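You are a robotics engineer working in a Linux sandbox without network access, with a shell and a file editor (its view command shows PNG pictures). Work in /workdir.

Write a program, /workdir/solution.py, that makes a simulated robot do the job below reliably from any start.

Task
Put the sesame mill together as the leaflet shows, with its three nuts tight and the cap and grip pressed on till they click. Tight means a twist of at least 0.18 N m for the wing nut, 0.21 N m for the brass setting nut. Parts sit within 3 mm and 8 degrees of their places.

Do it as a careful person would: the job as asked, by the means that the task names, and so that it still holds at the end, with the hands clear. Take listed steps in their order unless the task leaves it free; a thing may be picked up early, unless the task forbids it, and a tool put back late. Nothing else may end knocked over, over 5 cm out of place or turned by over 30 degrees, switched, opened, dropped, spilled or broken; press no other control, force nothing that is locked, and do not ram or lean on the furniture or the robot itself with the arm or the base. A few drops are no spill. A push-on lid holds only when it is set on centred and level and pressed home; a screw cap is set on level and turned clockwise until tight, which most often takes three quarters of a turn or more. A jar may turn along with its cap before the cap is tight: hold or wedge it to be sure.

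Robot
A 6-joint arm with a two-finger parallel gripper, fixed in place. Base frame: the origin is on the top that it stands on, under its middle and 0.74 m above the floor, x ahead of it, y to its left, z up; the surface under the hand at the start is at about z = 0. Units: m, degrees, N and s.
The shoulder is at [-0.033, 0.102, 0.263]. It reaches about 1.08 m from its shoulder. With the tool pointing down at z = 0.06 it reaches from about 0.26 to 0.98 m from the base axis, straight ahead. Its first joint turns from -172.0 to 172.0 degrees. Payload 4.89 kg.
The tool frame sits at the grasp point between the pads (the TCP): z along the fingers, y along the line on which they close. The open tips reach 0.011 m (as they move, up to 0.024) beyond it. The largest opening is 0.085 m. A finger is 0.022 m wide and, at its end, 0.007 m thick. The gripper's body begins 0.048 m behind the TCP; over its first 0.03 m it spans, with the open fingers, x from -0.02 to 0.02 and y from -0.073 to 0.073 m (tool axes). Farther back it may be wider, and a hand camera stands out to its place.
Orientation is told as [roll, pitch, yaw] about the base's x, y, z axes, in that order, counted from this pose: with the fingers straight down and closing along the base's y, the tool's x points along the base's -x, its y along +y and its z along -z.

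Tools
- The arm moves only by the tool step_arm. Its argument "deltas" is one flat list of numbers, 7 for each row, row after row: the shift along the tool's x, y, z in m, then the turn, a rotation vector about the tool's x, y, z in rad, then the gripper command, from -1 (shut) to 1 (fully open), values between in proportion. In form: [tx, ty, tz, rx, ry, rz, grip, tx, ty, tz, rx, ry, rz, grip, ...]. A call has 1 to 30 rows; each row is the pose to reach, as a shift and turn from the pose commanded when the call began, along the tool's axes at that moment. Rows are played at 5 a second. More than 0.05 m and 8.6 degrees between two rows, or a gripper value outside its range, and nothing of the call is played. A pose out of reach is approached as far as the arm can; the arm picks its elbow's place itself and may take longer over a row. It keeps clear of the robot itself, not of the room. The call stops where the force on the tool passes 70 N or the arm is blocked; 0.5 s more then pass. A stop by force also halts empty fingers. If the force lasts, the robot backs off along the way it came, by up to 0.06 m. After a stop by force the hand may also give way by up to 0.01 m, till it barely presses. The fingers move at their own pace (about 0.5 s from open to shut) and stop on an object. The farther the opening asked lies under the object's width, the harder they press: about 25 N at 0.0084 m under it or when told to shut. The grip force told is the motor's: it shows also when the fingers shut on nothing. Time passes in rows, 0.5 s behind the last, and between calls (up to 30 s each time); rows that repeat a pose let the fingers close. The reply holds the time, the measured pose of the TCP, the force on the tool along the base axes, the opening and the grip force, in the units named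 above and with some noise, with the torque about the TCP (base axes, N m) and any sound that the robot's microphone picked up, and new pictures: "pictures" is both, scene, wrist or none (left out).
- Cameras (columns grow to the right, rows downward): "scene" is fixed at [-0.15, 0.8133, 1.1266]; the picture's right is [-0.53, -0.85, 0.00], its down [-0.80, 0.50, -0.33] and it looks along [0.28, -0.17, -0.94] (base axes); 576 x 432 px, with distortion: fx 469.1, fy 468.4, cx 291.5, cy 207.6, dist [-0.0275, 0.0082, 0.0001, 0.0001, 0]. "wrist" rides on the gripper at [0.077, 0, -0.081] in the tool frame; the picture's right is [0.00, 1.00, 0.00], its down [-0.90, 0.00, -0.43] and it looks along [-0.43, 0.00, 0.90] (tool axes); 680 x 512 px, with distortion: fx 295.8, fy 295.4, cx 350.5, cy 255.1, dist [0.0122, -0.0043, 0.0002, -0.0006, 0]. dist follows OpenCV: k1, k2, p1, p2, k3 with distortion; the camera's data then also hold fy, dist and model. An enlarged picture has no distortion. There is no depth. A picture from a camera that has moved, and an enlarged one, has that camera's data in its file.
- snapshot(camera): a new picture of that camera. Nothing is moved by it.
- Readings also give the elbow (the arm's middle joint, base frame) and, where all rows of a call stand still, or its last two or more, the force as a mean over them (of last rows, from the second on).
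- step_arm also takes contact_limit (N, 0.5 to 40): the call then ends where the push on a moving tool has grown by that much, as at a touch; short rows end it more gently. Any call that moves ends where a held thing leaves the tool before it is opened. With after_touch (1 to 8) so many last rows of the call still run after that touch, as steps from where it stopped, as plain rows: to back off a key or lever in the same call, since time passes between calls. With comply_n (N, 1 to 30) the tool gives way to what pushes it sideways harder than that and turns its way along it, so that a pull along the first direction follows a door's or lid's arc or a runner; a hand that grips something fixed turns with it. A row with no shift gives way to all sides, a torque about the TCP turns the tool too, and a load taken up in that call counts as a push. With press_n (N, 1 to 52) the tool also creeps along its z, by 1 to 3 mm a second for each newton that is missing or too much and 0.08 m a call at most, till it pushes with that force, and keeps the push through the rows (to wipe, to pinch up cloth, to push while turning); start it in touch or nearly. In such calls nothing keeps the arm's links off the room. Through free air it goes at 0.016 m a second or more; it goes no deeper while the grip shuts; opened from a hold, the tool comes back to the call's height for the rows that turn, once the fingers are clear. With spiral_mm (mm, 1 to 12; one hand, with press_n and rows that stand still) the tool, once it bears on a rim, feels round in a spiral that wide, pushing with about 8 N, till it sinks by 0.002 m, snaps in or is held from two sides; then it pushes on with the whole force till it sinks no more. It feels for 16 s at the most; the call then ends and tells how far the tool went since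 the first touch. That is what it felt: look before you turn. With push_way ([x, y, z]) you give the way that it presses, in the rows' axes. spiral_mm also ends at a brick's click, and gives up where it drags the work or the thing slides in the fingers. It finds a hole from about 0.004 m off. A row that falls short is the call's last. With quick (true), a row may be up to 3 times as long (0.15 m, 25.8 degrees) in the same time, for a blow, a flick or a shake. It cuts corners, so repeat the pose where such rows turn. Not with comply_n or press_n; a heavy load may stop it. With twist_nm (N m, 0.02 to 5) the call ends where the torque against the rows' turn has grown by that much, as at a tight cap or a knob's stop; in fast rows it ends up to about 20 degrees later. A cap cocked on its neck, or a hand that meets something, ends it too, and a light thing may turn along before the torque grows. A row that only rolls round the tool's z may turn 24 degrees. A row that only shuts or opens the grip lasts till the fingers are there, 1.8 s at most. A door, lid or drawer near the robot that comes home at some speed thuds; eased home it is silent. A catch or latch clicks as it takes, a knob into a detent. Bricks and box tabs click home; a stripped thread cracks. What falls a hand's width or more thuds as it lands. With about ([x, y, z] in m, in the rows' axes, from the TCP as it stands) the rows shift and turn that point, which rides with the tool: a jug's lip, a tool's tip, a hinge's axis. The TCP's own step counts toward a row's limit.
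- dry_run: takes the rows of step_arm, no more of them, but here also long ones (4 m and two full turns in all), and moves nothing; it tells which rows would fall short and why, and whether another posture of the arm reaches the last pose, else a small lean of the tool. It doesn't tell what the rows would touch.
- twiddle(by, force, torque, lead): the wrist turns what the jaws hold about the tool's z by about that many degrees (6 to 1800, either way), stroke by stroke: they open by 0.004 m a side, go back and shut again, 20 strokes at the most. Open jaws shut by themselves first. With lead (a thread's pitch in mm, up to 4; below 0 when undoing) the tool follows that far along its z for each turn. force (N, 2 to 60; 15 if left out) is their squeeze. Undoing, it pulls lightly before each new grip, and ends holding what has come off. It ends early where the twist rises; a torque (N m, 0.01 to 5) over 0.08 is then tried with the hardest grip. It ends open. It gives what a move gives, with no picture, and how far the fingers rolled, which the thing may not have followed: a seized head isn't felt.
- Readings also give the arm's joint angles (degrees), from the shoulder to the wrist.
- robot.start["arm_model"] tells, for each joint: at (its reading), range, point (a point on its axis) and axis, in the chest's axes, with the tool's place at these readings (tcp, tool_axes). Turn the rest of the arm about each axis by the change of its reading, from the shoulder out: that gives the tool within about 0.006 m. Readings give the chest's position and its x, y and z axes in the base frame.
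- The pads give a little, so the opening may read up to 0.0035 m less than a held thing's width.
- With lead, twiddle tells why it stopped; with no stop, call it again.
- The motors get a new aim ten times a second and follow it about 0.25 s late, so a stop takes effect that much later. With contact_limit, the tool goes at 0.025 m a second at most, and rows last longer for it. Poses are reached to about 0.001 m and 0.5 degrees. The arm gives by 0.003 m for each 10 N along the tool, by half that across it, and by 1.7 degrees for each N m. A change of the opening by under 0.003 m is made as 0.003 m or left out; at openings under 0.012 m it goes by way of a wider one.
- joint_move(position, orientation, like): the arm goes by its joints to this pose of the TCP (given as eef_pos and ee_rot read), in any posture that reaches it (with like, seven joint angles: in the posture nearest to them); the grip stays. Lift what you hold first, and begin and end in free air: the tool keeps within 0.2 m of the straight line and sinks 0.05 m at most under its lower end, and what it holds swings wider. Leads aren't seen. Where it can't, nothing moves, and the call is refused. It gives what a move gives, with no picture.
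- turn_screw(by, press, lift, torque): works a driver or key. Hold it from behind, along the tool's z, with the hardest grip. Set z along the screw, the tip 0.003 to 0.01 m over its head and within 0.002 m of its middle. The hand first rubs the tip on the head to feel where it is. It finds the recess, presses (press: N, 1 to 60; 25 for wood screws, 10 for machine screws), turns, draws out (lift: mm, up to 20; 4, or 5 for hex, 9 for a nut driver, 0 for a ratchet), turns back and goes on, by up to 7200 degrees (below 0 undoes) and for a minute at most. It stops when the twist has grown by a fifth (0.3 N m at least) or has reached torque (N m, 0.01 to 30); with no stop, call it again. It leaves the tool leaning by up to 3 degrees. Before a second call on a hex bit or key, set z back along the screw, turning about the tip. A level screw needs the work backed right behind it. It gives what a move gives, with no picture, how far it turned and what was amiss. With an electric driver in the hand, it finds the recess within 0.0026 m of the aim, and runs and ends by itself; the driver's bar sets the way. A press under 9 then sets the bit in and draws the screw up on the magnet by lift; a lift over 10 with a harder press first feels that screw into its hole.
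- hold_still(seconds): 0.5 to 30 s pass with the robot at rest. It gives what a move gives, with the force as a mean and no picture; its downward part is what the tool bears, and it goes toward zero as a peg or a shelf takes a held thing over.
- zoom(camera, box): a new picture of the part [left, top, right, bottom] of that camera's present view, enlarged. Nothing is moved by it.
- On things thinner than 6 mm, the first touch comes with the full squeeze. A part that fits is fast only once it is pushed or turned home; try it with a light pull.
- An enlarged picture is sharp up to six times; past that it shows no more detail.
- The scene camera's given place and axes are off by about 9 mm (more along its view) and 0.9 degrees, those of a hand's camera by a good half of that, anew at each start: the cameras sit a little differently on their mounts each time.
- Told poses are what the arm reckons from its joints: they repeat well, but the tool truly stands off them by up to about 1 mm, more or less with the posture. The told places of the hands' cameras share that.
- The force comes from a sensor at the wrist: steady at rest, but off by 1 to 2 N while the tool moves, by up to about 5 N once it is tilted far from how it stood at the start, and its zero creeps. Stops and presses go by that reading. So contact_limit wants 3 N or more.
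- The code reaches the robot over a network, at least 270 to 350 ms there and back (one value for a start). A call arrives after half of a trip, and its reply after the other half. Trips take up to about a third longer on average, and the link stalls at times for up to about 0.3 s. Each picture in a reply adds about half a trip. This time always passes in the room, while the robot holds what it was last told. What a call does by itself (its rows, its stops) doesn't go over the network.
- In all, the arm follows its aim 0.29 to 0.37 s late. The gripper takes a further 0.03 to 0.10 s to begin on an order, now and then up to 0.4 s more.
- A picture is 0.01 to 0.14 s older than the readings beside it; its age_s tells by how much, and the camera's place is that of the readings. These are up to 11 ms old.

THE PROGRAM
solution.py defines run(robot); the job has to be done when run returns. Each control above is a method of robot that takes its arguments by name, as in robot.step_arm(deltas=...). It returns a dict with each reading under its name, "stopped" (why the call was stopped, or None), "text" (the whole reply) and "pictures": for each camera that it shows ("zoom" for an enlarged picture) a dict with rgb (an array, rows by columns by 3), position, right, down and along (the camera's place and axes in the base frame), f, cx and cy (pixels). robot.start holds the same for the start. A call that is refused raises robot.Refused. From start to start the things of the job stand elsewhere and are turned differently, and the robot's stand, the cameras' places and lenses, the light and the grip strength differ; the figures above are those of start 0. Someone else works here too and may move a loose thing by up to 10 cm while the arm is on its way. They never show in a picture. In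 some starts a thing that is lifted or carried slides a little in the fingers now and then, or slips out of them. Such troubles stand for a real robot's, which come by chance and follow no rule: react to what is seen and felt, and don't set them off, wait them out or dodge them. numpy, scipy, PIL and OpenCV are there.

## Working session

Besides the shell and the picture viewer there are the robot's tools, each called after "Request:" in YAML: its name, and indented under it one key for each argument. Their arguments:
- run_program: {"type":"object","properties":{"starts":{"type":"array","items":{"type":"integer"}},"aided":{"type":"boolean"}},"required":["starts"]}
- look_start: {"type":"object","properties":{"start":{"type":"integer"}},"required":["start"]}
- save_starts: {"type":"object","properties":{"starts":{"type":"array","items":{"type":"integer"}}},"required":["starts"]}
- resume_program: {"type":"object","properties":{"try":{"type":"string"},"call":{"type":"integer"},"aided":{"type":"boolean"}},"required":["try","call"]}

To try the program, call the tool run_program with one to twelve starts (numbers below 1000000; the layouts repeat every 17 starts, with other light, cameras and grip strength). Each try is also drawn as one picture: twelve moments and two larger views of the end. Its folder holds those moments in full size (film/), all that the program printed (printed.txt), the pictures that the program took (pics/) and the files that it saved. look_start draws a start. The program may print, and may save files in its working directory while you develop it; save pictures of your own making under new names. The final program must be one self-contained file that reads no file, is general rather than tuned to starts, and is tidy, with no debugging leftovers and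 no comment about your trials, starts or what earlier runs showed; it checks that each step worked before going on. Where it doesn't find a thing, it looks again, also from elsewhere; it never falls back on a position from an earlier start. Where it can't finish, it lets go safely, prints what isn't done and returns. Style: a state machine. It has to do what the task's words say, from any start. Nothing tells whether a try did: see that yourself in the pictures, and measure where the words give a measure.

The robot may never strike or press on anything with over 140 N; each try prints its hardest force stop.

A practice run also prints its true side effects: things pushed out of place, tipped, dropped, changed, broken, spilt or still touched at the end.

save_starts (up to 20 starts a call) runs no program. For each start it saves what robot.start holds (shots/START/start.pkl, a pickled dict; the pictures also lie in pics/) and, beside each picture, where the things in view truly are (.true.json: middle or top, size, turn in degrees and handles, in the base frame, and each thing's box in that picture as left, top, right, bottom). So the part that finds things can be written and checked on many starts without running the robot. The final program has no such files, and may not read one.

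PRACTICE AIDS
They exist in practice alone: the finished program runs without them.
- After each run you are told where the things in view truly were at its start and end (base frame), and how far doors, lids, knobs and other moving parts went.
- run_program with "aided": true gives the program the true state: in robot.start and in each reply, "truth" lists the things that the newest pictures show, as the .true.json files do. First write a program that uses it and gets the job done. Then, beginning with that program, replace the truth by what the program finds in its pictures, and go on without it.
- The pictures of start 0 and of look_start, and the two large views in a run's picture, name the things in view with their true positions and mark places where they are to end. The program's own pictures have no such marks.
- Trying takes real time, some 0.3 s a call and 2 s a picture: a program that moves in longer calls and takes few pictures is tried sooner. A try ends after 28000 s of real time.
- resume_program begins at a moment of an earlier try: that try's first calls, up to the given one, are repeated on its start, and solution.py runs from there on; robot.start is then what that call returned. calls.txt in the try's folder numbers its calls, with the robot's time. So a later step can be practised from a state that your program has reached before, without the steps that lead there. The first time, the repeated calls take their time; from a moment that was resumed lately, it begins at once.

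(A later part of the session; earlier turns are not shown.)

Request:
run_program:
  starts: [0,1,2,3,4,5,6,7,8,9,10,11]
  aided: true

```text
start 0: the program ran to its end; ended at 7048 s after 1684 calls; force stops 0; side effects: none; picture: runs/045_start0/film.png
truly, at the start (base frame, m): meal drawer middle [0.305, 0.436, 0.017], turned -73.0 degrees; short brass bush middle [0.075, 0.712, 0.007], turned -86.0 degrees; lower grinding disc middle [0.083, 0.899, 0.006], turned -66.0 degrees; mill runner middle [0.085, 0.807, 0.033], turned -94.0 degrees; mill housing middle [0.401, 0.924, 0.022], turned -124.0 degrees; white spacer middle [0.167, 0.294, 0.006], turned -98.0 degrees; white spacer middle [0.258, 0.212, 0.006], turned -68.0 degrees; steel hopper middle [0.23, 0.732, 0.016], turned -82.0 degrees; mill crank middle [0.362, 0.322, 0.012], turned -82.0 degrees; blue collar middle [0.102, 0.384, 0.004], turned -114.0 degrees; wing nut middle [0.089, 0.445, 0.01], turned -86.0 degrees; wing nut middle [0.297, 0.28, 0.01], turned -89.0 degrees; crank grip middle [0.011, 0.449, 0.018], turned -109.0 degrees; brass setting nut middle [0.137, 0.476, 0.007], turned -53.0 degrees; axle cap middle [0.214, 0.323, 0.008], turned -98.0 degrees; thumb nut middle [0.223, 0.126, 0.009], turned 180.0 degrees
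truly, at the end (base frame, m): meal drawer middle [0.239, 0.6, 0.025], turned -90.0 degrees; lower grinding disc middle [0.25, 0.599, 0.06], turned -90.0 degrees; mill runner middle [0.25, 0.6, 0.1], turned 92.0 degrees; mill housing middle [0.25, 0.6, 0.076], turned 90.0 degrees; white spacer middle [0.25, 0.536, 0.068], turned -44.0 degrees; white spacer middle [0.25, 0.664, 0.068], turned -38.0 degrees; steel hopper middle [0.251, 0.6, 0.102], turned -97.0 degrees; mill crank middle [0.247, 0.566, 0.134], turned -94.0 degrees; blue collar middle [0.102, 0.384, 0.004], turned -114.0 degrees; wing nut middle [0.25, 0.536, 0.083], turned -136.0 degrees; wing nut middle [0.25, 0.664, 0.083], turned -142.0 degrees; crank grip middle [0.011, 0.449, 0.018], turned -109.0 degrees; brass setting nut middle [0.051, 0.471, 0.007], turned 37.0 degrees; axle cap middle [0.214, 0.323, 0.008], turned -98.0 degrees; mill leaflet middle [0.556, 0.572, 0.133], turned -93.0 degrees
lower disc: test drop
runner: test drop
first spacer: test drop
crank: test drop
crank: it is not to be seen
crank: it is not to be seen
crank: it is not to be seen
crank: it is not to be seen
crank: it is not to be seen
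crank: it is not to be seen
crank: it is not to be seen
crank: it is not to be seen
crank: it is not to be seen
crank: it is not to be seen
crank: the fingers have no room round it
crank: the fingers have no room round it
crank: the fingers have no room round it
crank: it is not to be seen
crank: it is not to be seen
crank: it is not to be seen
crank: it is not to be seen
crank: it is not to be seen
Not done: crank, blue collar, brass setting nut, axle cap, crank grip

start 1: the program ran to its end; ended at 1103 s after 373 calls; force stops 0; side effects: none; picture: runs/045_start1/film.png
truly, at the start (base frame, m): meal drawer middle [0.164, 0.486, 0.017], turned -81.0 degrees; short brass bush middle [0.156, 0.704, 0.007], turned -51.0 degrees; lower grinding disc middle [0.073, 0.898, 0.006], turned -54.0 degrees; mill runner middle [0.071, 0.813, 0.033], turned -96.0 degrees; mill housing middle [0.294, 0.941, 0.022], turned -118.0 degrees; white spacer middle [0.097, 0.294, 0.006], turned -129.0 degrees; white spacer middle [0.409, 0.313, 0.006], turned -76.0 degrees; steel hopper middle [0.254, 0.773, 0.016], turned -76.0 degrees; mill crank middle [0.316, 0.311, 0.012], turned -99.0 degrees; blue collar middle [0.218, 0.35, 0.004], turned -63.0 degrees; wing nut middle [0.299, 0.412, 0.01], turned -93.0 degrees; wing nut middle [0.254, 0.405, 0.01], turned -103.0 degrees; crank grip middle [0.096, 0.387, 0.018], turned -112.0 degrees; brass setting nut middle [0.053, 0.574, 0.007], turned -104.0 degrees; axle cap middle [0.078, 0.34, 0.008], turned -117.0 degrees
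truly, at the end (base frame, m): meal drawer middle [0.238, 0.601, 0.025], turned -90.0 degrees; lower grinding disc middle [0.25, 0.6, 0.06], turned 90.0 degrees; mill runner middle [0.25, 0.6, 0.1], turned -28.0 degrees; mill housing middle [0.015, 1.048, 0.022], turned -115.0 degrees; white spacer middle [0.097, 0.294, 0.006], turned -129.0 degrees; white spacer middle [0.409, 0.313, 0.006], turned -76.0 degrees; steel hopper middle [0.268, 0.768, 0.03], turned -119.0 degrees; mill crank middle [0.316, 0.311, 0.012], turned -99.0 degrees; blue collar middle [0.218, 0.35, 0.004], turned -63.0 degrees; wing nut middle [0.299, 0.412, 0.01], turned -93.0 degrees; wing nut middle [0.254, 0.405, 0.01], turned -103.0 degrees; crank grip middle [0.096, 0.387, 0.018], turned -112.0 degrees; brass setting nut middle [0.053, 0.574, 0.007], turned -104.0 degrees; axle cap middle [0.078, 0.34, 0.008], turned -117.0 degrees
drawer: it is no longer where it was
runner: test drop
housing: test drop
housing: the fingers have no room round it
housing: the fingers have no room round it
housing: the fingers have no room round it
housing: the fingers have no room round it
housing: the fingers have no room round it
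housing: the fingers have no room round it
housing: the fingers have no room round it
housing: the fingers have no room round it
housing: the fingers have no room round it
Not done: housing, first spacer, second spacer, first wing nut, second wing nut, hopper, crank, blue collar, brass setting nut, axle cap, crank grip

start 2: the program ran to its end; ended at 5422 s after 1438 calls; force stops 0; side effects: mill hopper was dropped, not set down; mill runner was dropped, not set down; mill burr was dropped, not set down; picture: runs/045_start2/film.png
truly, at the start (base frame, m): meal drawer middle [0.218, 0.453, 0.017], turned -87.0 degrees; short brass bush middle [0.142, 0.675, 0.007], turned -103.0 degrees; lower grinding disc middle [0.085, 0.933, 0.006], turned -67.0 degrees; mill runner middle [0.152, 0.808, 0.033], turned -60.0 degrees; mill housing middle [0.289, 0.926, 0.022], turned -71.0 degrees; white spacer middle [0.194, 0.196, 0.006], turned -107.0 degrees; white spacer middle [0.325, 0.238, 0.006], turned -88.0 degrees; steel hopper middle [0.277, 0.756, 0.016], turned -90.0 degrees; mill crank middle [0.297, 0.331, 0.012], turned -74.0 degrees; blue collar middle [0.072, 0.358, 0.004], turned -103.0 degrees; wing nut middle [0.191, 0.369, 0.01], turned -111.0 degrees; wing nut middle [0.096, 0.408, 0.01], turned -69.0 degrees; crank grip middle [0.145, 0.375, 0.018], turned -77.0 degrees; brass setting nut middle [0.088, 0.484, 0.007], turned -102.0 degrees; axle cap middle [0.229, 0.33, 0.008], turned -99.0 degrees
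truly, at the end (base frame, m): meal drawer middle [0.239, 0.6, 0.025], turned -90.0 degrees; mill runner middle [0.25, 0.6, 0.1], turned 31.0 degrees; mill housing middle [0.25, 0.601, 0.076], turned -90.0 degrees; white spacer middle [0.25, 0.664, 0.068], turned -77.0 degrees; white spacer middle [0.25, 0.536, 0.068], turned -3.0 degrees; steel hopper middle [0.25, 0.601, 0.102], turned 131.0 degrees; mill crank middle [0.252, 0.566, 0.134], turned -87.0 degrees; blue collar middle [0.072, 0.358, 0.004], turned -103.0 degrees; wing nut middle [0.25, 0.536, 0.083], turned 42.0 degrees; wing nut middle [0.25, 0.664, 0.083], turned -128.0 degrees; crank grip middle [0.145, 0.375, 0.018], turned -77.0 degrees; brass setting nut middle [0.088, 0.484, 0.007], turned -102.0 degrees; axle cap middle [0.229, 0.33, 0.008], turned -99.0 degrees; mill leaflet middle [0.453, 0.612, 0.133], turned -94.0 degrees
brass bush: test drop
lower disc: test drop
runner: test drop
runner: it is not to be seen
first wing nut: test drop
first wing nut: the arm was stopped on its way: stopped in row 3: the held thing left the tool; the commanded pose is now the measured one
hopper: test drop
crank: test drop
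crank: the fingers have no room round it
crank: the fingers have no room round it
crank: the fingers have no room round it
crank: it is not to be seen
crank: it is not to be seen
crank: it is not to be seen
crank: the fingers have no room round it
crank: it is not to be seen
crank: the fingers have no room round it
crank: it is not to be seen
crank: it is not to be seen
crank: it is not to be seen
crank: it is not to be seen
crank: it is not to be seen
crank: the fingers have no room round it
Not done: crank, blue collar, brass setting nut, axle cap, crank grip

start 3: the program ran to its end; ended at 10240 s after 2249 calls; force stops 0; side effects: none; picture: runs/045_start3/film.png
truly, at the start (base frame, m): meal drawer middle [0.188, 0.466, 0.017], turned -106.0 degrees; short brass bush middle [0.112, 0.704, 0.007], turned -117.0 degrees; lower grinding disc middle [0.033, 0.795, 0.006], turned -130.0 degrees; mill runner middle [0.169, 0.829, 0.033], turned -82.0 degrees; mill housing middle [0.387, 0.895, 0.022], turned -94.0 degrees; white spacer middle [0.211, 0.236, 0.006], turned -81.0 degrees; white spacer middle [0.27, 0.218, 0.006], turned -78.0 degrees; steel hopper middle [0.276, 0.721, 0.016], turned -79.0 degrees; mill crank middle [0.382, 0.384, 0.012], turned -58.0 degrees; blue collar middle [0.215, 0.317, 0.004], turned -66.0 degrees; wing nut middle [0.328, 0.474, 0.01], turned -120.0 degrees; wing nut middle [0.307, 0.401, 0.01], turned -122.0 degrees; crank grip middle [0.05, 0.52, 0.018], turned -96.0 degrees; brass setting nut middle [0.1, 0.572, 0.007], turned -98.0 degrees; axle cap middle [0.264, 0.359, 0.008], turned -121.0 degrees
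truly, at the end (base frame, m): meal drawer middle [0.238, 0.599, 0.025], turned -90.0 degrees; lower grinding disc middle [0.25, 0.601, 0.06], turned 90.0 degrees; mill runner middle [0.25, 0.6, 0.1], turned -87.0 degrees; mill housing middle [0.25, 0.6, 0.076], turned 90.0 degrees; white spacer middle [0.25, 0.664, 0.068], turned -20.0 degrees; white spacer middle [0.25, 0.536, 0.068], turned 75.0 degrees; steel hopper middle [0.249, 0.6, 0.102], turned -26.0 degrees; mill crank middle [0.251, 0.566, 0.134], turned -89.0 degrees; blue collar middle [0.215, 0.317, 0.004], turned -66.0 degrees; wing nut middle [0.25, 0.664, 0.083], turned -137.0 degrees; wing nut middle [0.25, 0.536, 0.083], turned -140.0 degrees; crank grip middle [0.05, 0.52, 0.018], turned -96.0 degrees; brass setting nut middle [0.05, 0.409, 0.007], turned 36.0 degrees; axle cap middle [0.264, 0.359, 0.008], turned -121.0 degrees; mill leaflet middle [0.547, 0.542, 0.133], turned -88.0 degrees
drawer: test drop
brass bush: test drop
runner: test drop
first spacer: test drop
first wing nut: test drop
second wing nut: test drop
hopper: test drop
crank: test drop
crank: it is not to be seen
crank: it is not to be seen
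crank: it is not to be seen
crank: it is not to be seen
crank: it is not to be seen
crank: it is not to be seen
crank: it is not to be seen
crank: it is not to be seen
crank: it is not to be seen
crank: it is not to be seen
crank: it is not to be seen
crank: it is not to be seen
crank: it is not to be seen
crank: it is not to be seen
crank: it is not to be seen
crank: it is not to be seen
crank: it is not to be seen
crank: it is not to be seen
crank: it is not to be seen
crank: it is not to be seen
crank: it is not to be seen
crank: it is not to be seen
crank: it is not to be seen
crank: it is not to be seen
Not done: crank, blue collar, brass setting nut, axle cap, crank grip

start 4: the program ran to its end; ended at 1570 s after 522 calls; force stops 0; side effects: none; picture: runs/045_start4/film.png
truly, at the start (base frame, m): meal drawer middle [0.322, 0.489, 0.017], turned -108.0 degrees; short brass bush middle [0.067, 0.678, 0.007], turned -90.0 degrees; lower grinding disc middle [0.101, 0.906, 0.006], turned -76.0 degrees; mill runner middle [0.138, 0.795, 0.033], turned -73.0 degrees; mill housing middle [0.219, 0.954, 0.022], turned -71.0 degrees; white spacer middle [0.079, 0.22, 0.006], turned -56.0 degrees; white spacer middle [0.394, 0.284, 0.006], turned -96.0 degrees; steel hopper middle [0.277, 0.722, 0.016], turned -88.0 degrees; mill crank middle [0.386, 0.37, 0.012], turned -93.0 degrees; blue collar middle [0.272, 0.319, 0.004], turned -128.0 degrees; wing nut middle [0.331, 0.397, 0.01], turned -118.0 degrees; wing nut middle [0.318, 0.335, 0.01], turned -89.0 degrees; crank grip middle [0.212, 0.425, 0.018], turned -98.0 degrees; brass setting nut middle [0.071, 0.58, 0.007], turned -77.0 degrees; axle cap middle [0.256, 0.384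, 0.008], turned -77.0 degrees
truly, at the end (base frame, m): meal drawer middle [0.239, 0.6, 0.025], turned -90.0 degrees; lower grinding disc middle [0.25, 0.6, 0.06], turned 90.0 degrees; mill runner middle [0.25, 0.6, 0.1], turned -89.0 degrees; mill housing middle [0.25, 0.601, 0.076], turned -90.0 degrees; white spacer middle [0.251, 0.536, 0.068], turned -146.0 degrees; white spacer middle [0.279, 0.56, 0.062], turned -90.0 degrees; steel hopper middle [0.277, 0.722, 0.016], turned -88.0 degrees; mill crank middle [0.386, 0.37, 0.012], turned -93.0 degrees; blue collar middle [0.272, 0.319, 0.004], turned -128.0 degrees; wing nut middle [0.331, 0.397, 0.01], turned -118.0 degrees; wing nut middle [0.318, 0.335, 0.01], turned -89.0 degrees; crank grip middle [0.212, 0.425, 0.018], turned -98.0 degrees; brass setting nut middle [0.068, 0.58, 0.007], turned -77.0 degrees; axle cap middle [0.256, 0.384, 0.008], turned -77.0 degrees; mill leaflet middle [0.54, 0.638, 0.133], turned -95.0 degrees
drawer: test drop
runner: test drop
housing: test drop
first spacer: test drop
second spacer: the fingers have no room round it
second spacer: the fingers have no room round it
second spacer: the fingers have no room round it
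second spacer: the fingers have no room round it
second spacer: the fingers have no room round it
second spacer: the fingers have no room round it
second spacer: the fingers have no room round it
second spacer: the fingers have no room round it
second spacer: the fingers have no room round it
second spacer: the fingers have no room round it
Not done: second spacer, first wing nut, second wing nut, hopper, crank, blue collar, brass setting nut, axle cap, crank grip

start 5: the program ran to its end; ended at 1961 s after 728 calls; force stops 0; side effects: none; picture: runs/045_start5/film.png
truly, at the start (base frame, m): meal drawer middle [0.344, 0.494, 0.017], turned -112.0 degrees; short brass bush middle [0.083, 0.743, 0.007], turned -121.0 degrees; lower grinding disc middle [0.155, 0.863, 0.006], turned -58.0 degrees; mill runner middle [0.07, 0.829, 0.033], turned -82.0 degrees; mill housing middle [0.28, 0.937, 0.022], turned -64.0 degrees; white spacer middle [0.216, 0.236, 0.006], turned -76.0 degrees; white spacer middle [0.411, 0.251, 0.006], turned -97.0 degrees; steel hopper middle [0.369, 0.681, 0.016], turned -75.0 degrees; mill crank middle [0.267, 0.355, 0.012], turned -92.0 degrees; blue collar middle [0.08, 0.355, 0.004], turned -61.0 degrees; wing nut middle [0.098, 0.425, 0.01], turned -79.0 degrees; wing nut middle [0.323, 0.401, 0.01], turned -87.0 degrees; crank grip middle [0.188, 0.505, 0.018], turned -67.0 degrees; brass setting nut middle [0.12, 0.491, 0.007], turned -113.0 degrees; axle cap middle [0.177, 0.374, 0.008], turned -93.0 degrees; mill leaflet middle [0.55, 0.578, 0.133], turned -91.0 degrees
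truly, at the end (base frame, m): meal drawer middle [0.239, 0.6, 0.025], turned -90.0 degrees; mill runner middle [0.25, 0.6, 0.1], turned -88.0 degrees; mill housing middle [0.25, 0.6, 0.076], turned 90.0 degrees; white spacer middle [0.25, 0.663, 0.068], turned -61.0 degrees; white spacer middle [0.25, 0.535, 0.068], turned -14.0 degrees; steel hopper middle [0.25, 0.6, 0.102], turned -45.0 degrees; mill crank middle [0.252, 0.566, 0.134], turned -88.0 degrees; blue collar middle [0.25, 0.6, 0.138], turned -46.0 degrees; wing nut middle [0.25, 0.664, 0.083], turned -133.0 degrees; wing nut middle [0.25, 0.536, 0.083], turned -139.0 degrees; crank grip middle [0.253, 0.529, 0.152], turned -120.0 degrees; brass setting nut middle [0.25, 0.6, 0.149], turned 61.0 degrees; axle cap middle [0.25, 0.6, 0.168], turned -94.0 degrees
brass bush: the arm was stopped on its way: stopped in row 4: the held thing left the tool; the commanded pose is now the measured one
crank: test drop
crank: the arm was stopped on its way: stopped in row 4: the held thing left the tool; the commanded pose is now the measured one
brass setting nut: test drop
crank grip: test drop
The mill is together.

start 6: the program ran to its end; ended at 4227 s after 1312 calls; force stops 0; side effects: mill runner on the floor; picture: runs/045_start6/film.png
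truly, at the start (base frame, m): meal drawer middle [0.208, 0.484, 0.017], turned -77.0 degrees; short brass bush middle [0.253, 0.755, 0.007], turned -89.0 degrees; lower grinding disc middle [0.111, 0.894, 0.006], turned -81.0 degrees; mill runner middle [0.081, 0.77, 0.033], turned -68.0 degrees; mill housing middle [0.272, 0.919, 0.022], turned -100.0 degrees; white spacer middle [0.343, 0.261, 0.006], turned -60.0 degrees; white spacer middle [0.232, 0.325, 0.006], turned -67.0 degrees; steel hopper middle [0.368, 0.686, 0.016], turned -102.0 degrees; mill crank middle [0.386, 0.419, 0.012], turned -124.0 degrees; blue collar middle [0.061, 0.351, 0.004], turned -61.0 degrees; wing nut middle [0.3, 0.381, 0.01], turned -77.0 degrees; wing nut middle [0.104, 0.296, 0.01], turned -90.0 degrees; crank grip middle [0.112, 0.394, 0.018], turned -110.0 degrees; brass setting nut middle [0.104, 0.51, 0.007], turned -112.0 degrees; axle cap middle [0.21, 0.275, 0.008], turned -118.0 degrees; mill leaflet middle [0.547, 0.523, 0.133], turned -92.0 degrees
truly, at the end (base frame, m): meal drawer middle [0.238, 0.6, 0.025], turned -89.0 degrees; short brass bush middle [0.25, 0.6, 0.061], turned -117.0 degrees; lower grinding disc middle [0.25, 0.6, 0.06], turned 93.0 degrees; mill housing middle [0.272, 0.919, 0.022], turned -100.0 degrees; white spacer middle [0.343, 0.261, 0.006], turned -60.0 degrees; white spacer middle [0.232, 0.325, 0.006], turned -67.0 degrees; steel hopper middle [0.368, 0.686, 0.016], turned -102.0 degrees; mill crank middle [0.386, 0.419, 0.012], turned -124.0 degrees; blue collar middle [0.061, 0.351, 0.004], turned -61.0 degrees; wing nut middle [0.3, 0.381, 0.01], turned -77.0 degrees; wing nut middle [0.104, 0.296, 0.01], turned -90.0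 degrees; crank grip middle [0.112, 0.394, 0.018], turned -110.0 degrees; brass setting nut middle [0.104, 0.51, 0.007], turned -112.0 degrees; axle cap middle [0.21, 0.275, 0.008], turned -118.0 degrees
drawer: test drop
brass bush: test drop
lower disc: test drop
runner: test drop
runner: it is not to be seen
runner: it is not to be seen
runner: it is not to be seen
runner: it is not to be seen
runner: it is not to be seen
runner: it is not to be seen
runner: it is not to be seen
runner: it is not to be seen
runner: it is not to be seen
runner: it is not to be seen
runner: it is not to be seen
runner: it is not to be seen
runner: it is not to be seen
runner: it is not to be seen
runner: it is not to be seen
runner: it is not to be seen
runner: it is not to be seen
runner: it is not to be seen
runner: it is not to be seen
runner: it is not to be seen
runner: it is not to be seen
runner: it is not to be seen
runner: it is not to be seen
runner: it is not to be seen
Not done: runner, housing, first spacer, second spacer, first wing nut, second wing nut, hopper, crank, blue collar, brass setting nut, axle cap, crank grip

start 7: the program ran to its end; ended at 3572 s after 1228 calls; force stops 0; side effects: mill burr was dropped, not set down; mill runner was dropped, not set down; mill setting was dropped, not set down; mill crank was dropped, not set down; picture: runs/045_start7/film.png
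truly, at the start (base frame, m): meal drawer middle [0.253, 0.438, 0.017], turned -85.0 degrees; short brass bush middle [0.111, 0.643, 0.007], turned -86.0 degrees; lower grinding disc middle [0.187, 0.91, 0.006], turned -94.0 degrees; mill runner middle [0.102, 0.816, 0.033], turned -76.0 degrees; mill housing middle [0.338, 0.942, 0.022], turned -66.0 degrees; white spacer middle [0.125, 0.372, 0.006], turned -52.0 degrees; white spacer middle [0.374, 0.37, 0.006], turned -94.0 degrees; steel hopper middle [0.262, 0.767, 0.016], turned -87.0 degrees; mill crank middle [0.354, 0.456, 0.012], turned -97.0 degrees; blue collar middle [0.25, 0.291, 0.004], turned -79.0 degrees; wing nut middle [0.234, 0.353, 0.01], turned -109.0 degrees; wing nut middle [0.074, 0.353, 0.01], turned -60.0 degrees; crank grip middle [0.086, 0.419, 0.018], turned -73.0 degrees; brass setting nut middle [0.147, 0.484, 0.007], turned -115.0 degrees; axle cap middle [0.039, 0.411, 0.008], turned -74.0 degrees
truly, at the end (base frame, m): meal drawer middle [0.239, 0.6, 0.025], turned -90.0 degrees; mill runner middle [0.251, 0.6, 0.1], turned -89.0 degrees; mill housing middle [0.25, 0.599, 0.076], turned 90.0 degrees; white spacer middle [0.25, 0.664, 0.068], turned 128.0 degrees; white spacer middle [0.25, 0.536, 0.068], turned -35.0 degrees; steel hopper middle [0.25, 0.599, 0.102], turned -89.0 degrees; mill crank middle [0.251, 0.566, 0.134], turned -89.0 degrees; blue collar middle [0.25, 0.6, 0.138], turned -34.0 degrees; wing nut middle [0.25, 0.664, 0.083], turned 36.0 degrees; wing nut middle [0.25, 0.536, 0.083], turned -142.0 degrees; crank grip middle [0.252, 0.528, 0.152], turned -90.0 degrees; brass setting nut middle [0.25, 0.6, 0.149], turned -140.0 degrees; axle cap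 middle [0.25, 0.6, 0.168], turned -44.0 degrees
drawer: test drop
brass bush: test drop
lower disc: test drop
lower disc: it is no longer where it was
runner: test drop
second wing nut: test drop
crank: test drop
brass setting nut: test drop
brass setting nut: the fingers have no room round it
crank grip: test drop
The mill is together.

start 8: the program ran to its end; ended at 2154 s after 749 calls; force stops 0; side effects: none; picture: runs/045_start8/film.png
truly, at the start (base frame, m): meal drawer middle [0.57, 0.114, 0.017], turned -120.0 degrees; short brass bush middle [0.6, 0.432, 0.007], turned -151.0 degrees; lower grinding disc middle [0.714, 0.589, 0.006], turned -149.0 degrees; mill runner middle [0.619, 0.51, 0.033], turned -148.0 degrees; mill housing middle [0.859, 0.486, 0.022], turned -108.0 degrees; white spacer middle [0.373, 0.022, 0.006], turned -102.0 degrees; white spacer middle [0.407, -0.055, 0.006], turned -97.0 degrees; steel hopper middle [0.688, 0.33, 0.016], turned -121.0 degrees; mill crank middle [0.449, 0.012, 0.012], turned -118.0 degrees; blue collar middle [0.342, 0.057, 0.004], turned -129.0 degrees; wing nut middle [0.449, 0.159, 0.01], turned -152.0 degrees; wing nut middle [0.431, 0.097, 0.01], turned -166.0 degrees; crank grip middle [0.338, 0.241, 0.018], turned -121.0 degrees; brass setting nut middle [0.489, 0.24, 0.007], turned -167.0 degrees; axle cap middle [0.381, 0.076, 0.008], turned -121.0 degrees
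truly, at the end (base frame, m): meal drawer middle [0.593, 0.256, 0.025], turned -135.0 degrees; mill runner middle [0.601, 0.248, 0.1], turned 167.0 degrees; mill housing middle [0.602, 0.247, 0.076], turned 45.0 degrees; white spacer middle [0.647, 0.293, 0.068], turned 139.0 degrees; white spacer middle [0.555, 0.203, 0.068], turned -13.0 degrees; steel hopper middle [0.602, 0.248, 0.102], turned -116.0 degrees; mill crank middle [0.577, 0.223, 0.134], turned -135.0 degrees; blue collar middle [0.601, 0.247, 0.138], turned -123.0 degrees; wing nut middle [0.556, 0.202, 0.083], turned -111.0 degrees; wing nut middle [0.646, 0.293, 0.083], turned 180.0 degrees; crank grip middle [0.551, 0.197, 0.152], turned -128.0 degrees; brass setting nut middle [0.601, 0.247, 0.149], turned 175.0 degrees; axle cap middle [0.601, 0.247, 0.168], turned -91.0 degrees; mill leaflet middle [0.742, -0.017, 0.133], turned -143.0 degrees
drawer: test drop
lower disc: test drop
first spacer: test drop
first wing nut: test drop
hopper: test drop
blue collar: test drop
crank grip: test drop
The mill is together.

start 9: the program ran to its end; ended at 8990 s after 2154 calls; force stops 0; side effects: none; picture: runs/045_start9/film.png
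truly, at the start (base frame, m): meal drawer middle [0.297, 0.447, 0.017], turned -94.0 degrees; short brass bush middle [0.051, 0.668, 0.007], turned -129.0 degrees; lower grinding disc middle [0.168, 0.794, 0.006], turned -101.0 degrees; mill runner middle [0.058, 0.801, 0.033], turned -93.0 degrees; mill housing middle [0.28, 0.955, 0.022], turned -77.0 degrees; white spacer middle [0.247, 0.288, 0.006], turned -111.0 degrees; white spacer middle [0.228, 0.225, 0.006], turned -68.0 degrees; steel hopper middle [0.278, 0.765, 0.016], turned -82.0 degrees; mill crank middle [0.304, 0.352, 0.012], turned -76.0 degrees; blue collar middle [0.238, 0.349, 0.004], turned -61.0 degrees; wing nut middle [0.093, 0.479, 0.01], turned -100.0 degrees; wing nut middle [0.096, 0.424, 0.01], turned -78.0 degrees; crank grip middle [0.137, 0.511, 0.018], turned -108.0 degrees; brass setting nut middle [0.081, 0.576, 0.007], turned -88.0 degrees; axle cap middle [0.203, 0.4, 0.008], turned -113.0 degrees
truly, at the end (base frame, m): meal drawer middle [0.238, 0.601, 0.025], turned -90.0 degrees; mill runner middle [0.25, 0.6, 0.1], turned -153.0 degrees; mill housing middle [0.25, 0.599, 0.076], turned 90.0 degrees; white spacer middle [0.25, 0.664, 0.068], turned -141.0 degrees; white spacer middle [0.25, 0.536, 0.068], turned -144.0 degrees; steel hopper middle [0.25, 0.6, 0.102], turned 131.0 degrees; mill crank middle [0.253, 0.567, 0.134], turned -87.0 degrees; blue collar middle [0.238, 0.349, 0.004], turned -61.0 degrees; wing nut middle [0.25, 0.664, 0.083], turned -140.0 degrees; wing nut middle [0.25, 0.536, 0.083], turned -136.0 degrees; crank grip middle [0.155, 0.456, 0.018], turned -107.0 degrees; brass setting nut middle [0.051, 0.32, 0.007], turned -14.0 degrees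; axle cap middle [0.203, 0.4, 0.008], turned -113.0 degrees; mill leaflet middle [0.551, 0.701, 0.133], turned -89.0 degrees
drawer: test drop
brass bush: test drop
housing: test drop
second spacer: test drop
hopper: test drop
crank: test drop
crank: it is not to be seen
crank: it is not to be seen
crank: it is not to be seen
crank: it is not to be seen
crank: it is not to be seen
crank: it is not to be seen
crank: it is not to be seen
crank: it is not to be seen
crank: it is not to be seen
crank: it is not to be seen
crank: it is not to be seen
crank: it is not to be seen
crank: it is not to be seen
crank: it is not to be seen
crank: it is not to be seen
crank: it is not to be seen
crank: it is not to be seen
crank: it is not to be seen
crank: it is not to be seen
crank: it is not to be seen
crank: it is not to be seen
crank: it is not to be seen
crank: it is not to be seen
crank: it is not to be seen
Not done: crank, blue collar, brass setting nut, axle cap, crank grip

start 10: the program ran to its end; ended at 3267 s after 976 calls; force stops 0; side effects: none; picture: runs/045_start10/film.png
truly, at the start (base frame, m): meal drawer middle [0.26, 0.48, 0.017], turned -126.0 degrees; short brass bush middle [0.187, 0.674, 0.007], turned -58.0 degrees; lower grinding disc middle [0.154, 0.909, 0.006], turned -71.0 degrees; mill runner middle [0.057, 0.783, 0.033], turned -79.0 degrees; mill housing middle [0.359, 0.93, 0.022], turned -98.0 degrees; white spacer middle [0.147, 0.228, 0.006], turned -113.0 degrees; white spacer middle [0.362, 0.236, 0.006], turned -128.0 degrees; steel hopper middle [0.364, 0.649, 0.016], turned -59.0 degrees; mill crank middle [0.352, 0.311, 0.012], turned -91.0 degrees; blue collar middle [0.168, 0.386, 0.004], turned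 -55.0 degrees; wing nut middle [0.302, 0.344, 0.01], turned -116.0 degrees; wing nut middle [0.186, 0.307, 0.01], turned -83.0 degrees; crank grip middle [0.102, 0.355, 0.018], turned -85.0 degrees; brass setting nut middle [0.153, 0.511, 0.007], turned -69.0 degrees; axle cap middle [0.033, 0.422, 0.008], turned -82.0 degrees; mill leaflet middle [0.55, 0.641, 0.133], turned -88.0 degrees
truly, at the end (base frame, m): meal drawer middle [0.239, 0.6, 0.025], turned -90.0 degrees; mill runner middle [0.25, 0.6, 0.1], turned -88.0 degrees; mill housing middle [0.249, 0.6, 0.076], turned 90.0 degrees; white spacer middle [0.251, 0.664, 0.068], turned -98.0 degrees; white spacer middle [0.25, 0.535, 0.068], turned -113.0 degrees; steel hopper middle [0.25, 0.6, 0.102], turned -27.0 degrees; mill crank middle [0.252, 0.566, 0.134], turned -89.0 degrees; blue collar middle [0.25, 0.6, 0.138], turned -86.0 degrees; wing nut middle [0.25, 0.664, 0.083], turned -140.0 degrees; wing nut middle [0.25, 0.536, 0.083], turned 37.0 degrees; crank grip middle [0.253, 0.528, 0.152], turned -85.0 degrees; brass setting nut middle [0.25, 0.6, 0.149], turned 145.0 degrees; axle cap middle [0.25, 0.6, 0.168], turned -97.0 degrees
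drawer: test drop
drawer: it is not to be seen
drawer: it is not to be seen
lower disc: it is no longer where it was
runner: test drop
first wing nut: test drop
second wing nut: test drop
hopper: test drop
brass setting nut: test drop
The mill is together.

start 11: the program ran to its end; ended at 2635 s after 889 calls; force stops 0; side effects: none; picture: runs/045_start11/film.png
truly, at the start (base frame, m): meal drawer middle [0.26, 0.453, 0.017], turned -94.0 degrees; short brass bush middle [0.174, 0.787, 0.007], turned -81.0 degrees; lower grinding disc middle [0.064, 0.907, 0.006], turned -117.0 degrees; mill runner middle [0.061, 0.798, 0.033], turned -111.0 degrees; mill housing middle [0.188, 0.922, 0.022], turned -97.0 degrees; white spacer middle [0.207, 0.308, 0.006], turned -80.0 degrees; white spacer middle [0.405, 0.277, 0.006], turned -64.0 degrees; steel hopper middle [0.28, 0.736, 0.016], turned -123.0 degrees; mill crank middle [0.358, 0.44, 0.012], turned -96.0 degrees; blue collar middle [0.016, 0.372, 0.004], turned -105.0 degrees; wing nut middle [0.255, 0.337, 0.01], turned -120.0 degrees; wing nut middle [0.297, 0.375, 0.01], turned -100.0 degrees; crank grip middle [0.184, 0.387, 0.018], turned -105.0 degrees; brass setting nut middle [0.175, 0.524, 0.007], turned -107.0 degrees; axle cap middle [0.102, 0.384, 0.008], turned -60.0 degrees
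truly, at the end (base frame, m): meal drawer middle [0.239, 0.6, 0.025], turned -90.0 degrees; mill runner middle [0.25, 0.6, 0.1], turned -89.0 degrees; mill housing middle [0.25, 0.6, 0.076], turned -91.0 degrees; white spacer middle [0.25, 0.663, 0.068], turned 155.0 degrees; white spacer middle [0.25, 0.535, 0.068], turned 124.0 degrees; steel hopper middle [0.25, 0.6, 0.102], turned -117.0 degrees; mill crank middle [0.251, 0.566, 0.134], turned -89.0 degrees; blue collar middle [0.25, 0.6, 0.138], turned -161.0 degrees; wing nut middle [0.25, 0.536, 0.083], turned 40.0 degrees; wing nut middle [0.25, 0.664, 0.083], turned -136.0 degrees; crank grip middle [0.252, 0.528, 0.152], turned -105.0 degrees; brass setting nut middle [0.25, 0.6, 0.149], turned -76.0 degrees; axle cap middle [0.25, 0.6, 0.168], turned -60.0 degrees
drawer: test drop
lower disc: test drop
first spacer: test drop
second spacer: test drop
first wing nut: test drop
hopper: test drop
blue collar: test drop
axle cap: test drop
The mill is together.
```

```bash
cd /workdir && for s in 0 2 3 9; do echo "== $s"; grep -A14 "DROP crank" runs/045_start$s/log.txt | grep -v found | cut -c1-200 | head -9; grep "seated runner" runs/045_start$s/log.txt | tail -1 | cut -c1-200; done; grep -h DROP runs/045_start*/log.txt | cut -d' ' -f3- | sort | tr '\n' ';' | cut -c1-4000
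```

```text
== 0
513 DROP crank row 12 of 15 [ -0.  -0. 198.]
513 STATE recover crank t=1434
517 STATE find crank t=1439
519   seated crank [ 0.04  0.18 13.44 -0.56] 0.29 | est [249.5 564.6 138.8] true [247 566 134] t27 y-94.0 z[0.101, 0.167]
529   examine crank [0.1  0.04] 0.31 | est [275.8 577.   61.1] true [247 566 134] t27 y-94.0 z[0.101, 0.167]
529   examine crank [0.22 0.06] 0.37 | est [264.9 565.9  64.2] true [247 566 134] t27 y-94.0 z[0.101, 0.167]
543   examine crank [0.1  0.07] 0.26 | est [197.1 640.9  15.4] true [247 566 134] t27 y-94.0 z[0.101, 0.167]
543   examine crank [0.22 0.13] 0.46 | est [214.3 640.2  28.7] true [247 566 134] t27 y-94.0 z[0.101, 0.167]
220   seated runner [-0.23 -0.02 -0.54 -0.3 ] 0.61 | est [248.5 600.5 100. ] true [250 600 100] t0 y92.0 z[0.067, 0.134]
== 2
639 DROP crank row 12 of 14 [ -0.  -0. 199.]
639 STATE recover crank t=1838
643 STATE find crank t=1844
645   seated crank [-0.04 -0.03  3.96 -0.19] 0.27 | est [251.4 564.1 130.6] true [252 566 134] t27 y-87.0 z[0.101, 0.166]
655   examine crank [0.1  0.06] 0.27 | est [344.2 479.   12.6] true [252 566 134] t27 y-87.0 z[0.101, 0.166]
655   examine crank [0.22 0.07] 0.29 | est [345.2 480.1   8.3] true [252 566 134] t27 y-87.0 z[0.101, 0.166]
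662   examine crank [0.1  0.12] 0.39 | est [354.4 686.9  11.4] true [252 566 134] t27 y-87.0 z[0.101, 0.166]
662   examine crank [0.22 0.15] 0.45 | est [354.5 685.8  12.1] true [252 566 134] t27 y-87.0 z[0.101, 0.166]
669   examine crank [0.1  0.06] 0.31 | est [353.3 673.5  12.3] true [252 566 134] t27 y-87.0 z[0.101, 0.166]
252   seated runner [-0.26  0.31  0.22 -0.38] 0.67 | est [250.2 600.5 100.7] true [250 600 100] t0 y32.0 z[0.067, 0.134]
== 3
679 DROP crank row 13 of 14 [ -0.  -0. 199.]
679 STATE recover crank t=1938
683 STATE find crank t=1944
685   seated crank [-0.03 -0.11  4.43  0.76] 0.31 | est [252.4 563.7 129.8] true [251 566 134] t27 y-89.0 z[0.101, 0.167]
695   examine crank [0.1  0.14] 0.43 | est [204.3 558.3  20.3] true [251 566 134] t27 y-89.0 z[0.101, 0.167]
695   examine crank [0.22 0.35] 0.6 | est [215.  564.6  27. ] true [251 566 134] t27 y-89.0 z[0.101, 0.167]
702   examine crank [0.1  0.05] 0.3 | est [274.9 635.7  61.2] true [251 566 134] t27 y-89.0 z[0.101, 0.167]
702   examine crank [0.22 0.05] 0.36 | est [270.1 625.6  67.4] true [251 566 134] t27 y-89.0 z[0.101, 0.167]
709   examine crank [0.1  0.04] 0.26 | est [196.8 563.3  20.4] true [251 566 134] t27 y-89.0 z[0.101, 0.167]
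195   seated runner [-0.21  0.55  0.7  -0.06] 0.73 | est [250.5 600.5 101.2] true [250 600 100] t0 y-87.0 z[0.067, 0.134]
== 9
584 DROP crank row 13 of 14 [ -0.   0. 199.]
584 STATE recover crank t=1565
588 STATE find crank t=1571
590   seated crank [-0.02 -0.06  4.9   0.24] 0.34 | est [250.9 564.8 130.3] true [253 567 134] t27 y-87.0 z[0.101, 0.167]
600   examine crank [0.1  0.05] 0.35 | est [267.1 557.4  66. ] true [253 567 134] t27 y-87.0 z[0.101, 0.167]
600   examine crank [0.22 0.07] 0.4 | est [259.3 567.1  79. ] true [253 567 134] t27 y-87.0 z[0.101, 0.167]
614   examine crank [0.1  0.05] 0.33 | est [276.5 636.3  61.2] true [253 567 134] t27 y-87.0 z[0.101, 0.167]
614   examine crank [0.22 0.07] 0.43 | est [267.8 624.4  70.2] true [253 567 134] t27 y-87.0 z[0.101, 0.167]
181   seated runner [-0.27  0.03 -0.06  0.13] 0.6 | est [249.1 601.  100.4] true [250 600 100] t0 y-148.0 z[0.067, 0.134]
axle cap row 12 of 13 [ -0.  -0. 199.];blue collar row 14 of 15 [  4.   4. 201.];blue collar row 7 of 16 [-166.  -69.  250.];brass bush row 17 of 26 [-28.  15. 251.];brass bush row 3 of 12 [ -2. 110. 216.];brass bush row 3 of 14 [-108.   86.  250.];brass bush row 3 of 14 [-197.   78.  250.];brass bush row 8 of 12 [  7.   8. 225.];brass setting nut row 3 of 11 [-98. -90. 250.];brass setting nut row 6 of 13 [-51. -54. 250.];brass setting nut row 6 of 13 [-65. -52. 251.];crank grip row 10 of 14 [ -1. -72. 220.];crank grip row 11 of 13 [  1. -72. 189.];crank grip row 7 of 10 [ -1. -77. 191.];crank row 12 of 14 [ -0.  -0. 199.];crank row 12 of 15 [ -0.  -0. 198.];crank row 13 of 14 [ -0.   0. 199.];crank row 13 of 14 [ -0.  -0. 199.];crank row 5 of 13 [  34. -120.  250.];crank row 8 of 12 [ -0.   0. 225.];drawer row 10 of 16 [-106.   -0.  205.];drawer row 11 of 15 [-78.  -0. 115.];drawer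 row 12 of 16 [-105.   -0.  116.];drawer row 2 of 13 [ -52. -141.  182.];drawer row 3 of 14 [ -20. -134.  216.];drawer row 6 of 16 [ -8. -78. 250.];drawer row 7 of 15 [-52. -74. 250.];drawer row 9 of 16 [-78.   0. 250.];first spacer row 14 of 22 [  33. -101.  250.];first spacer row 14 of 29 [  99. -164.  250.];first spacer row 16 of 18 [  0. -64. 121.];first spacer row 18 of 22 [ -0. -64. 164.];first spacer row 9 of 24 [ 118. -197.  250.];first wing nut row 10 of 14 [ -0. -64. 165.];first wing nut row 16 of 22 [  5. -65. 250.];first wing nut row 2 of 13 [  65. -187.  183.];first wing nut row 4 of 17 [ -13. -169.  223.];first wing nut row 9 of 12 [  0. -64. 121.];hopper row 3 of 11 [126.   1. 249.];hopper row 5 of 11 [-45. 100. 250.];hopper row 6 of 11 [-41.  43. 250.];hopper row 7 of 11 [-48.  13. 250.];hopper row 8 of 11 [-47.  12. 211.];hopper row 8 of 11 [-48.  12. 211.];housing row 12 of 37 [-12.  78. 250.];housing row 20 of 31 [-25.  41. 250.];housing row 20 of 34 [-11.  47. 250.];lower disc row 10 of 15 [  7.  -2. 250.];lower disc row 11 of 17 [-24.  22. 250.];lower disc row 7 of 16 [-107.  108.  250.];lower disc row 7 of 32 [-158.  114.  250.];lower disc row 9 of 15 [-16.  27. 250.];lower disc row 9 of 31 [-135.   97.  250.];runner row 10 of 11 [  0.  -1. 234.];runner row 10 of 11 [ -0.  -0. 232.];runner row 10 of 16 [-40.  26. 250.];runner row 11 of 13 [ -0.   0. 233.];runner row 12 of 16 [  0.   0. 250.];runner row 5 of 12 [-92.  72. 250.];runner row 9 of 11 [  0.   1. 233.];runner row 9 of 12 [  0.   0. 233.];second spacer row 15 of 29 [ 37. -45. 250.];second spacer row 2 of 16 [ -16. -234.  169.];second wing nut row 12 of 15 [  0.  64. 122.];second wing nut row 2 of 17 [  74. -224.  182.];second wing nut row 3 of 14 [  78. -127.  250.];
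```

```bash
cd /workdir && grep -A16 "DROP housing" runs/045_start1/log.txt | grep -v found | cut -c1-200; echo; grep -A60 "DROP first spacer" runs/045_start4/log.txt | grep -v found | cut -c1-220 | head -36; echo; grep -A8 "DROP runner" runs/045_start6/log.txt | cut -c1-200
```

```text
210 DROP housing row 12 of 37 [-12.  78. 250.]
210 STATE recover housing t=494
214 STATE find housing t=500
220   seated housing [-0.01 -0.04  0.82 -0.07] 0.15 | est [250.3 600.4  76.8] true [  15 1048   22] t0 y-115.0 z[0.0, 0.044]

292 DROP first spacer row 18 of 22 [ -0. -64. 164.]
292 STATE recover first spacer t=892
296 STATE find first spacer t=898
298   seated first spacer [-0.01 -0.03 16.64  0.  ] 0.14 | est [250.4 536.1  84.6] true [ 79 220   6] t0 y-56.0 z[0.0, 0.012] [257 559  68] t180 y-39.0 z[0.062, 0.074]
308   examine first spacer [0.1  0.04] 0.36 | est [132.8 546.8  15.9] true [ 79 220   6] t0 y-56.0 z[0.0, 0.012] [257 559  68] t180 y-39.0 z[0.062, 0.074]
308   examine first spacer [0.22 0.09] 0.42 | est [138.4 550.9  18.6] true [ 79 220   6] t0 y-56.0 z[0.0, 0.012] [257 559  68] t180 y-39.0 z[0.062, 0.074]
315   examine first spacer [0.1  0.05] 0.28 | est [299.3 674.9  61.9] true [ 79 220   6] t0 y-56.0 z[0.0, 0.012] [257 559  68] t180 y-39.0 z[0.062, 0.074]
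315   examine first spacer [0.22 0.04] 0.32 | est [300.6 686.7  57.9] true [ 79 220   6] t0 y-56.0 z[0.0, 0.012] [257 559  68] t180 y-39.0 z[0.062, 0.074]
322   examine first spacer [0.1  0.02] 0.26 | est [264.9 640.9  61.9] true [ 79 220   6] t0 y-56.0 z[0.0, 0.012] [257 559  68] t180 y-39.0 z[0.062, 0.074]
322   examine first spacer [0.22 0.12] 0.52 | est [255.3 653.9  56.5] true [ 79 220   6] t0 y-56.0 z[0.0, 0.012] [257 559  68] t180 y-39.0 z[0.062, 0.074]
345   examine first spacer [0.1  0.32] 0.68 | est [ 79.2 219.6   6. ] true [ 79 220   6] t0 y-56.0 z[0.0, 0.012] [257 559  68] t180 y-39.0 z[0.062, 0.074]
345 STATE take first spacer t=1069
349   confirm first spacer [-0.12  0.19  0.  ] 0.64 | est [ 79.  219.8   6. ] true [ 79 220   6] t0 y-56.0 z[0.0, 0.012] [257 559  68] t180 y-39.0 z[0.062, 0.074]
352 STATE put first spacer t=1089
354   inspect first spacer [0.16 0.01 0.2  0.02 0.  ] 0.85 | est [250.9 536.7 100.5] true [251 536 101] t0 y-146.0 z[0.095, 0.107] [257 559  68] t180 y-39.0 z[0.062, 0.074]
359     > step_arm the tool went since the first touch: [-0.0001, -0.0008, -0.0006]
359     > step_arm stopped in row 2: it sank and bears again, or is held from two sides; the commanded pose is now the measured one
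359   spiral first spacer -0.8 ['the tool went since the first touch: [-0.0001, -0.0008, -0.0006]', 'stopped in row 2: it sank and bears again, or is held from two sides; the commanded pose is now the measured one']
363 STATE check first spacer t=1118
365   seated first spacer [-0.03 -0.13  0.42 -0.  ] 0.71 | est [250.4 536.   68.4] true [251 536  68] t0 y-146.0 z[0.062, 0.074] [279 560  62] t90 y-90.0 z[0.051, 0.073]
365 STATE choose first spacer t=1122
365 STATE find second spacer t=1122
388   examine second spacer [0.1  0.35] 0.87 | est [278.7 560.3  61.9] true [251 536  68] t0 y-146.0 z[0.062, 0.074] [279 560  62] t90 y-90.0 z[0.051, 0.073]
388 STATE take second spacer t=1191
388 STATE set_aside second spacer t=1191
388   NOSHIFT second spacer [ 22.3 -39.9  61.9] t90
388 STATE make_room second spacer t=1191
388 STATE recover second spacer t=1191
392 STATE find second spacer t=1203
402   examine second spacer [0.1  0.34] 0.86 | est [278.7 560.2  61.9] true [251 536  68] t0 y-146.0 z[0.062, 0.074] [279 560  62] t90 y-90.0 z[0.051, 0.073]
402 STATE take second spacer t=1232
402 STATE set_aside second spacer t=1232

254 DROP runner row 9 of 12 [  0.   0. 233.]
254 STATE recover runner t=800
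258 STATE find runner t=806
260   seated runner [-0.01 -0.1  15.19 -2.52] 0.3 | est [249.3 598.8 115.7] true [-580  612 -707] t0 y-7.0 z[-0.74, -0.673]
264   found runner 0.15/0.53[343. 437.  19.]t110 0.13/0.46[279. 612.  73.]t110 0.05/0.45[266. 581.  87.]t0
270   found runner 
277   found runner 
294   found housing 0.79/0.97[271. 919.  22.]t0
294   found hopper 0.81/0.93[368. 686.  16.]t0 0.09/0.32[362. 688.  16.]t0 0.08/0.37[140. 127.  16.]t0
```

```bash
cd /workdir && for s in 7 2; do echo "== $s"; grep -E "DROP|SHIFT|STATE|heard|thud" runs/045_start$s/log.txt | sed -e 's/ t=.*//; s/STATE //' | awk '{ if ($2=="DROP"||$2=="SHIFT"||$2=="NOSHIFT") printf "\n%s\n   ", substr($0,1,150); else if ($2==">") printf "[%s %s] ", $1, substr($0,index($0,"heard")+6,26); else printf "%s ", $2}' | cut -c1-420 | head -64; done
```

```text
== 7
find_mill survey choose take put [44  thud] 
45 DROP drawer row 10 of 16 [-106.   -0.  205.]
   recover find take set_aside 
100   SHIFT drawer [-288.8  228.2   26. ] t90  w34 c12.3 z[ 0. -0. -1.] y[ 0.13  0.99 -0.  ] tilt40 fall0
   find take put push check choose take put [153  thud, thud] 
154 DROP brass bush row 17 of 26 [-28.  15. 251.]
   recover find take set_aside 
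209   SHIFT brass bush [-271.3  -27.1    7.9] t90  w16 c5.1 z[-0.7  -0.11 -0.71] y[-0.15  0.99 -0.  ] tilt0 fall8
   find take put check choose take put [252  thud] 
253 DROP lower disc row 9 of 15 [-16.  27. 250.]
   recover find take set_aside 
278   SHIFT lower disc [-45.8 205.7  -0. ] t0  w50 c1.0 z[ 0. -0. -1.] y[ 0.64  0.77 -0.  ] tilt0 fall-0
   find take recover find take put check choose take put [337  thud] 
338 DROP runner row 5 of 12 [-92.  72. 250.]
   recover find take put check choose take put check choose take put check choose take put check choose take put check tighten check choose take put [525  thud, thud] 
526 DROP second wing nut row 12 of 15 [  0.  64. 122.]
   recover find take set_aside 
595   SHIFT second wing nut [-137.5  292.5    6.9] t90  w18 c16.2 z[ 0. -0. -1.] y[-0.97 -0.24  0.  ] tilt40 fall10
   find take set_aside 
636   SHIFT second wing nut [-135.6  227.6    6.9] t90  w18 c16.2 z[ 0. -0. -1.] y[ 0.62  0.79 -0.  ] tilt40 fall10
   find take set_aside 
676   SHIFT second wing nut [-140.6  232.5    6.9] t90  w18 c16.2 z[ 0. -0. -1.] y[-0.78 -0.62  0.  ] tilt40 fall10
   find take set_aside 
721   SHIFT second wing nut [-142.3  235.8   11.5] t120  w34 c20.1 z[-0.13 -0.11 -0.98] y[-0.65  0.76 -0.  ] tilt75 fall0
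   find take set_aside 
763   SHIFT second wing nut [-144.   222.8    6.9] t90  w33 c18.0 z[ 0. -0. -1.] y[-0.71  0.71 -0.  ] tilt55 fall-0
   find take put check tighten check choose take put check choose take put [908  thud] 
909 DROP crank row 8 of 12 [ -0.   0. 225.]
   recover find take set_aside 
963   SHIFT crank [  71.  -262.2   14. ] t90  w12 c12.3 z[ 0. -0. -1.] y[ 0.26  0.97 -0.  ] tilt40 fall-0
   find take put check choose take put check choose take put [1024  thud] 
1025 DROP brass setting nut row 6 of 13 [-51. -54. 250.]
   recover find take set_aside 
1039   NOSHIFT brass setting nut [ 1.  54.9 21.1] t115
   make_room recover find take put check tighten check choose take put check press_on [1197  snap] check choose measure_crank take put 
1211 DROP crank grip row 11 of 13 [  1. -72. 189.]
   recover find check press_on [1224  snap] check choose finish 
== 2
find_mill survey choose take put push check choose take put [67  thud] 
68 DROP brass bush row 3 of 14 [-108.   86.  250.]
   recover find take put check choose take put [105  thud] 
106 DROP lower disc row 7 of 32 [-158.  114.  250.]
   recover find take put check choose take put [149  thud] 
150 DROP runner row 9 of 11 [  0.   1. 233.]
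   recover find recover find take set_aside 
213   SHIFT runner [-305.8  221.5   30.4] t110  w56 c4.7 z[ 0.25 -0.24 -0.94] y[0.69 0.72 0.  ] tilt25 fall0
   find take put check choose take set_aside 
266   SHIFT housing [ 39.  326.3   0. ] t0  w70 c-0.8 z[ 0.03  0.17 -0.98] y[-0.98  0.19 -0.  ] tilt0 fall-0
   find take put check choose take put check choose take put check choose take put [341  thud] 
342 DROP first wing nut row 16 of 22 [  5. -65. 250.]
   recover find take set_aside 
371   SHIFT first wing nut [ -38.4 -220.8    6.9] t90  w33 c13.4 z[-0.29  0.41 -0.87] y[0.82 0.57 0.  ] tilt25 fall-0
   recover find take put check tighten check choose take put check tighten check choose take put [597  thud] 
599 DROP hopper row 7 of 11 [-48.  13. 250.]
   recover find take put check choose take put 
639 DROP crank row 12 of 14 [ -0.  -0. 199.]
   recover find take set_aside 
692   NOSHIFT crank [ 53.1 -25.3  24. ] t164
   make_room recover find take set_aside 
722   NOSHIFT crank [60.1 15.6 10.1] t80
   make_room recover find take set_aside 
738   NOSHIFT crank [115.2  43.7  18.3] t100
   make_room recover find recover find recover find recover find take set_aside 
959   NOSHIFT crank [ 63.4 -41.8  23. ] t80
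   make_room recover find recover find take set_aside 
1077   NOSHIFT crank [115.1  44.   18.6] t100
   make_room recover find recover find recover find recover find recover find recover find take set_aside 
1434   NOSHIFT crank [115.8  44.5  15.2] t100
   make_room 
```

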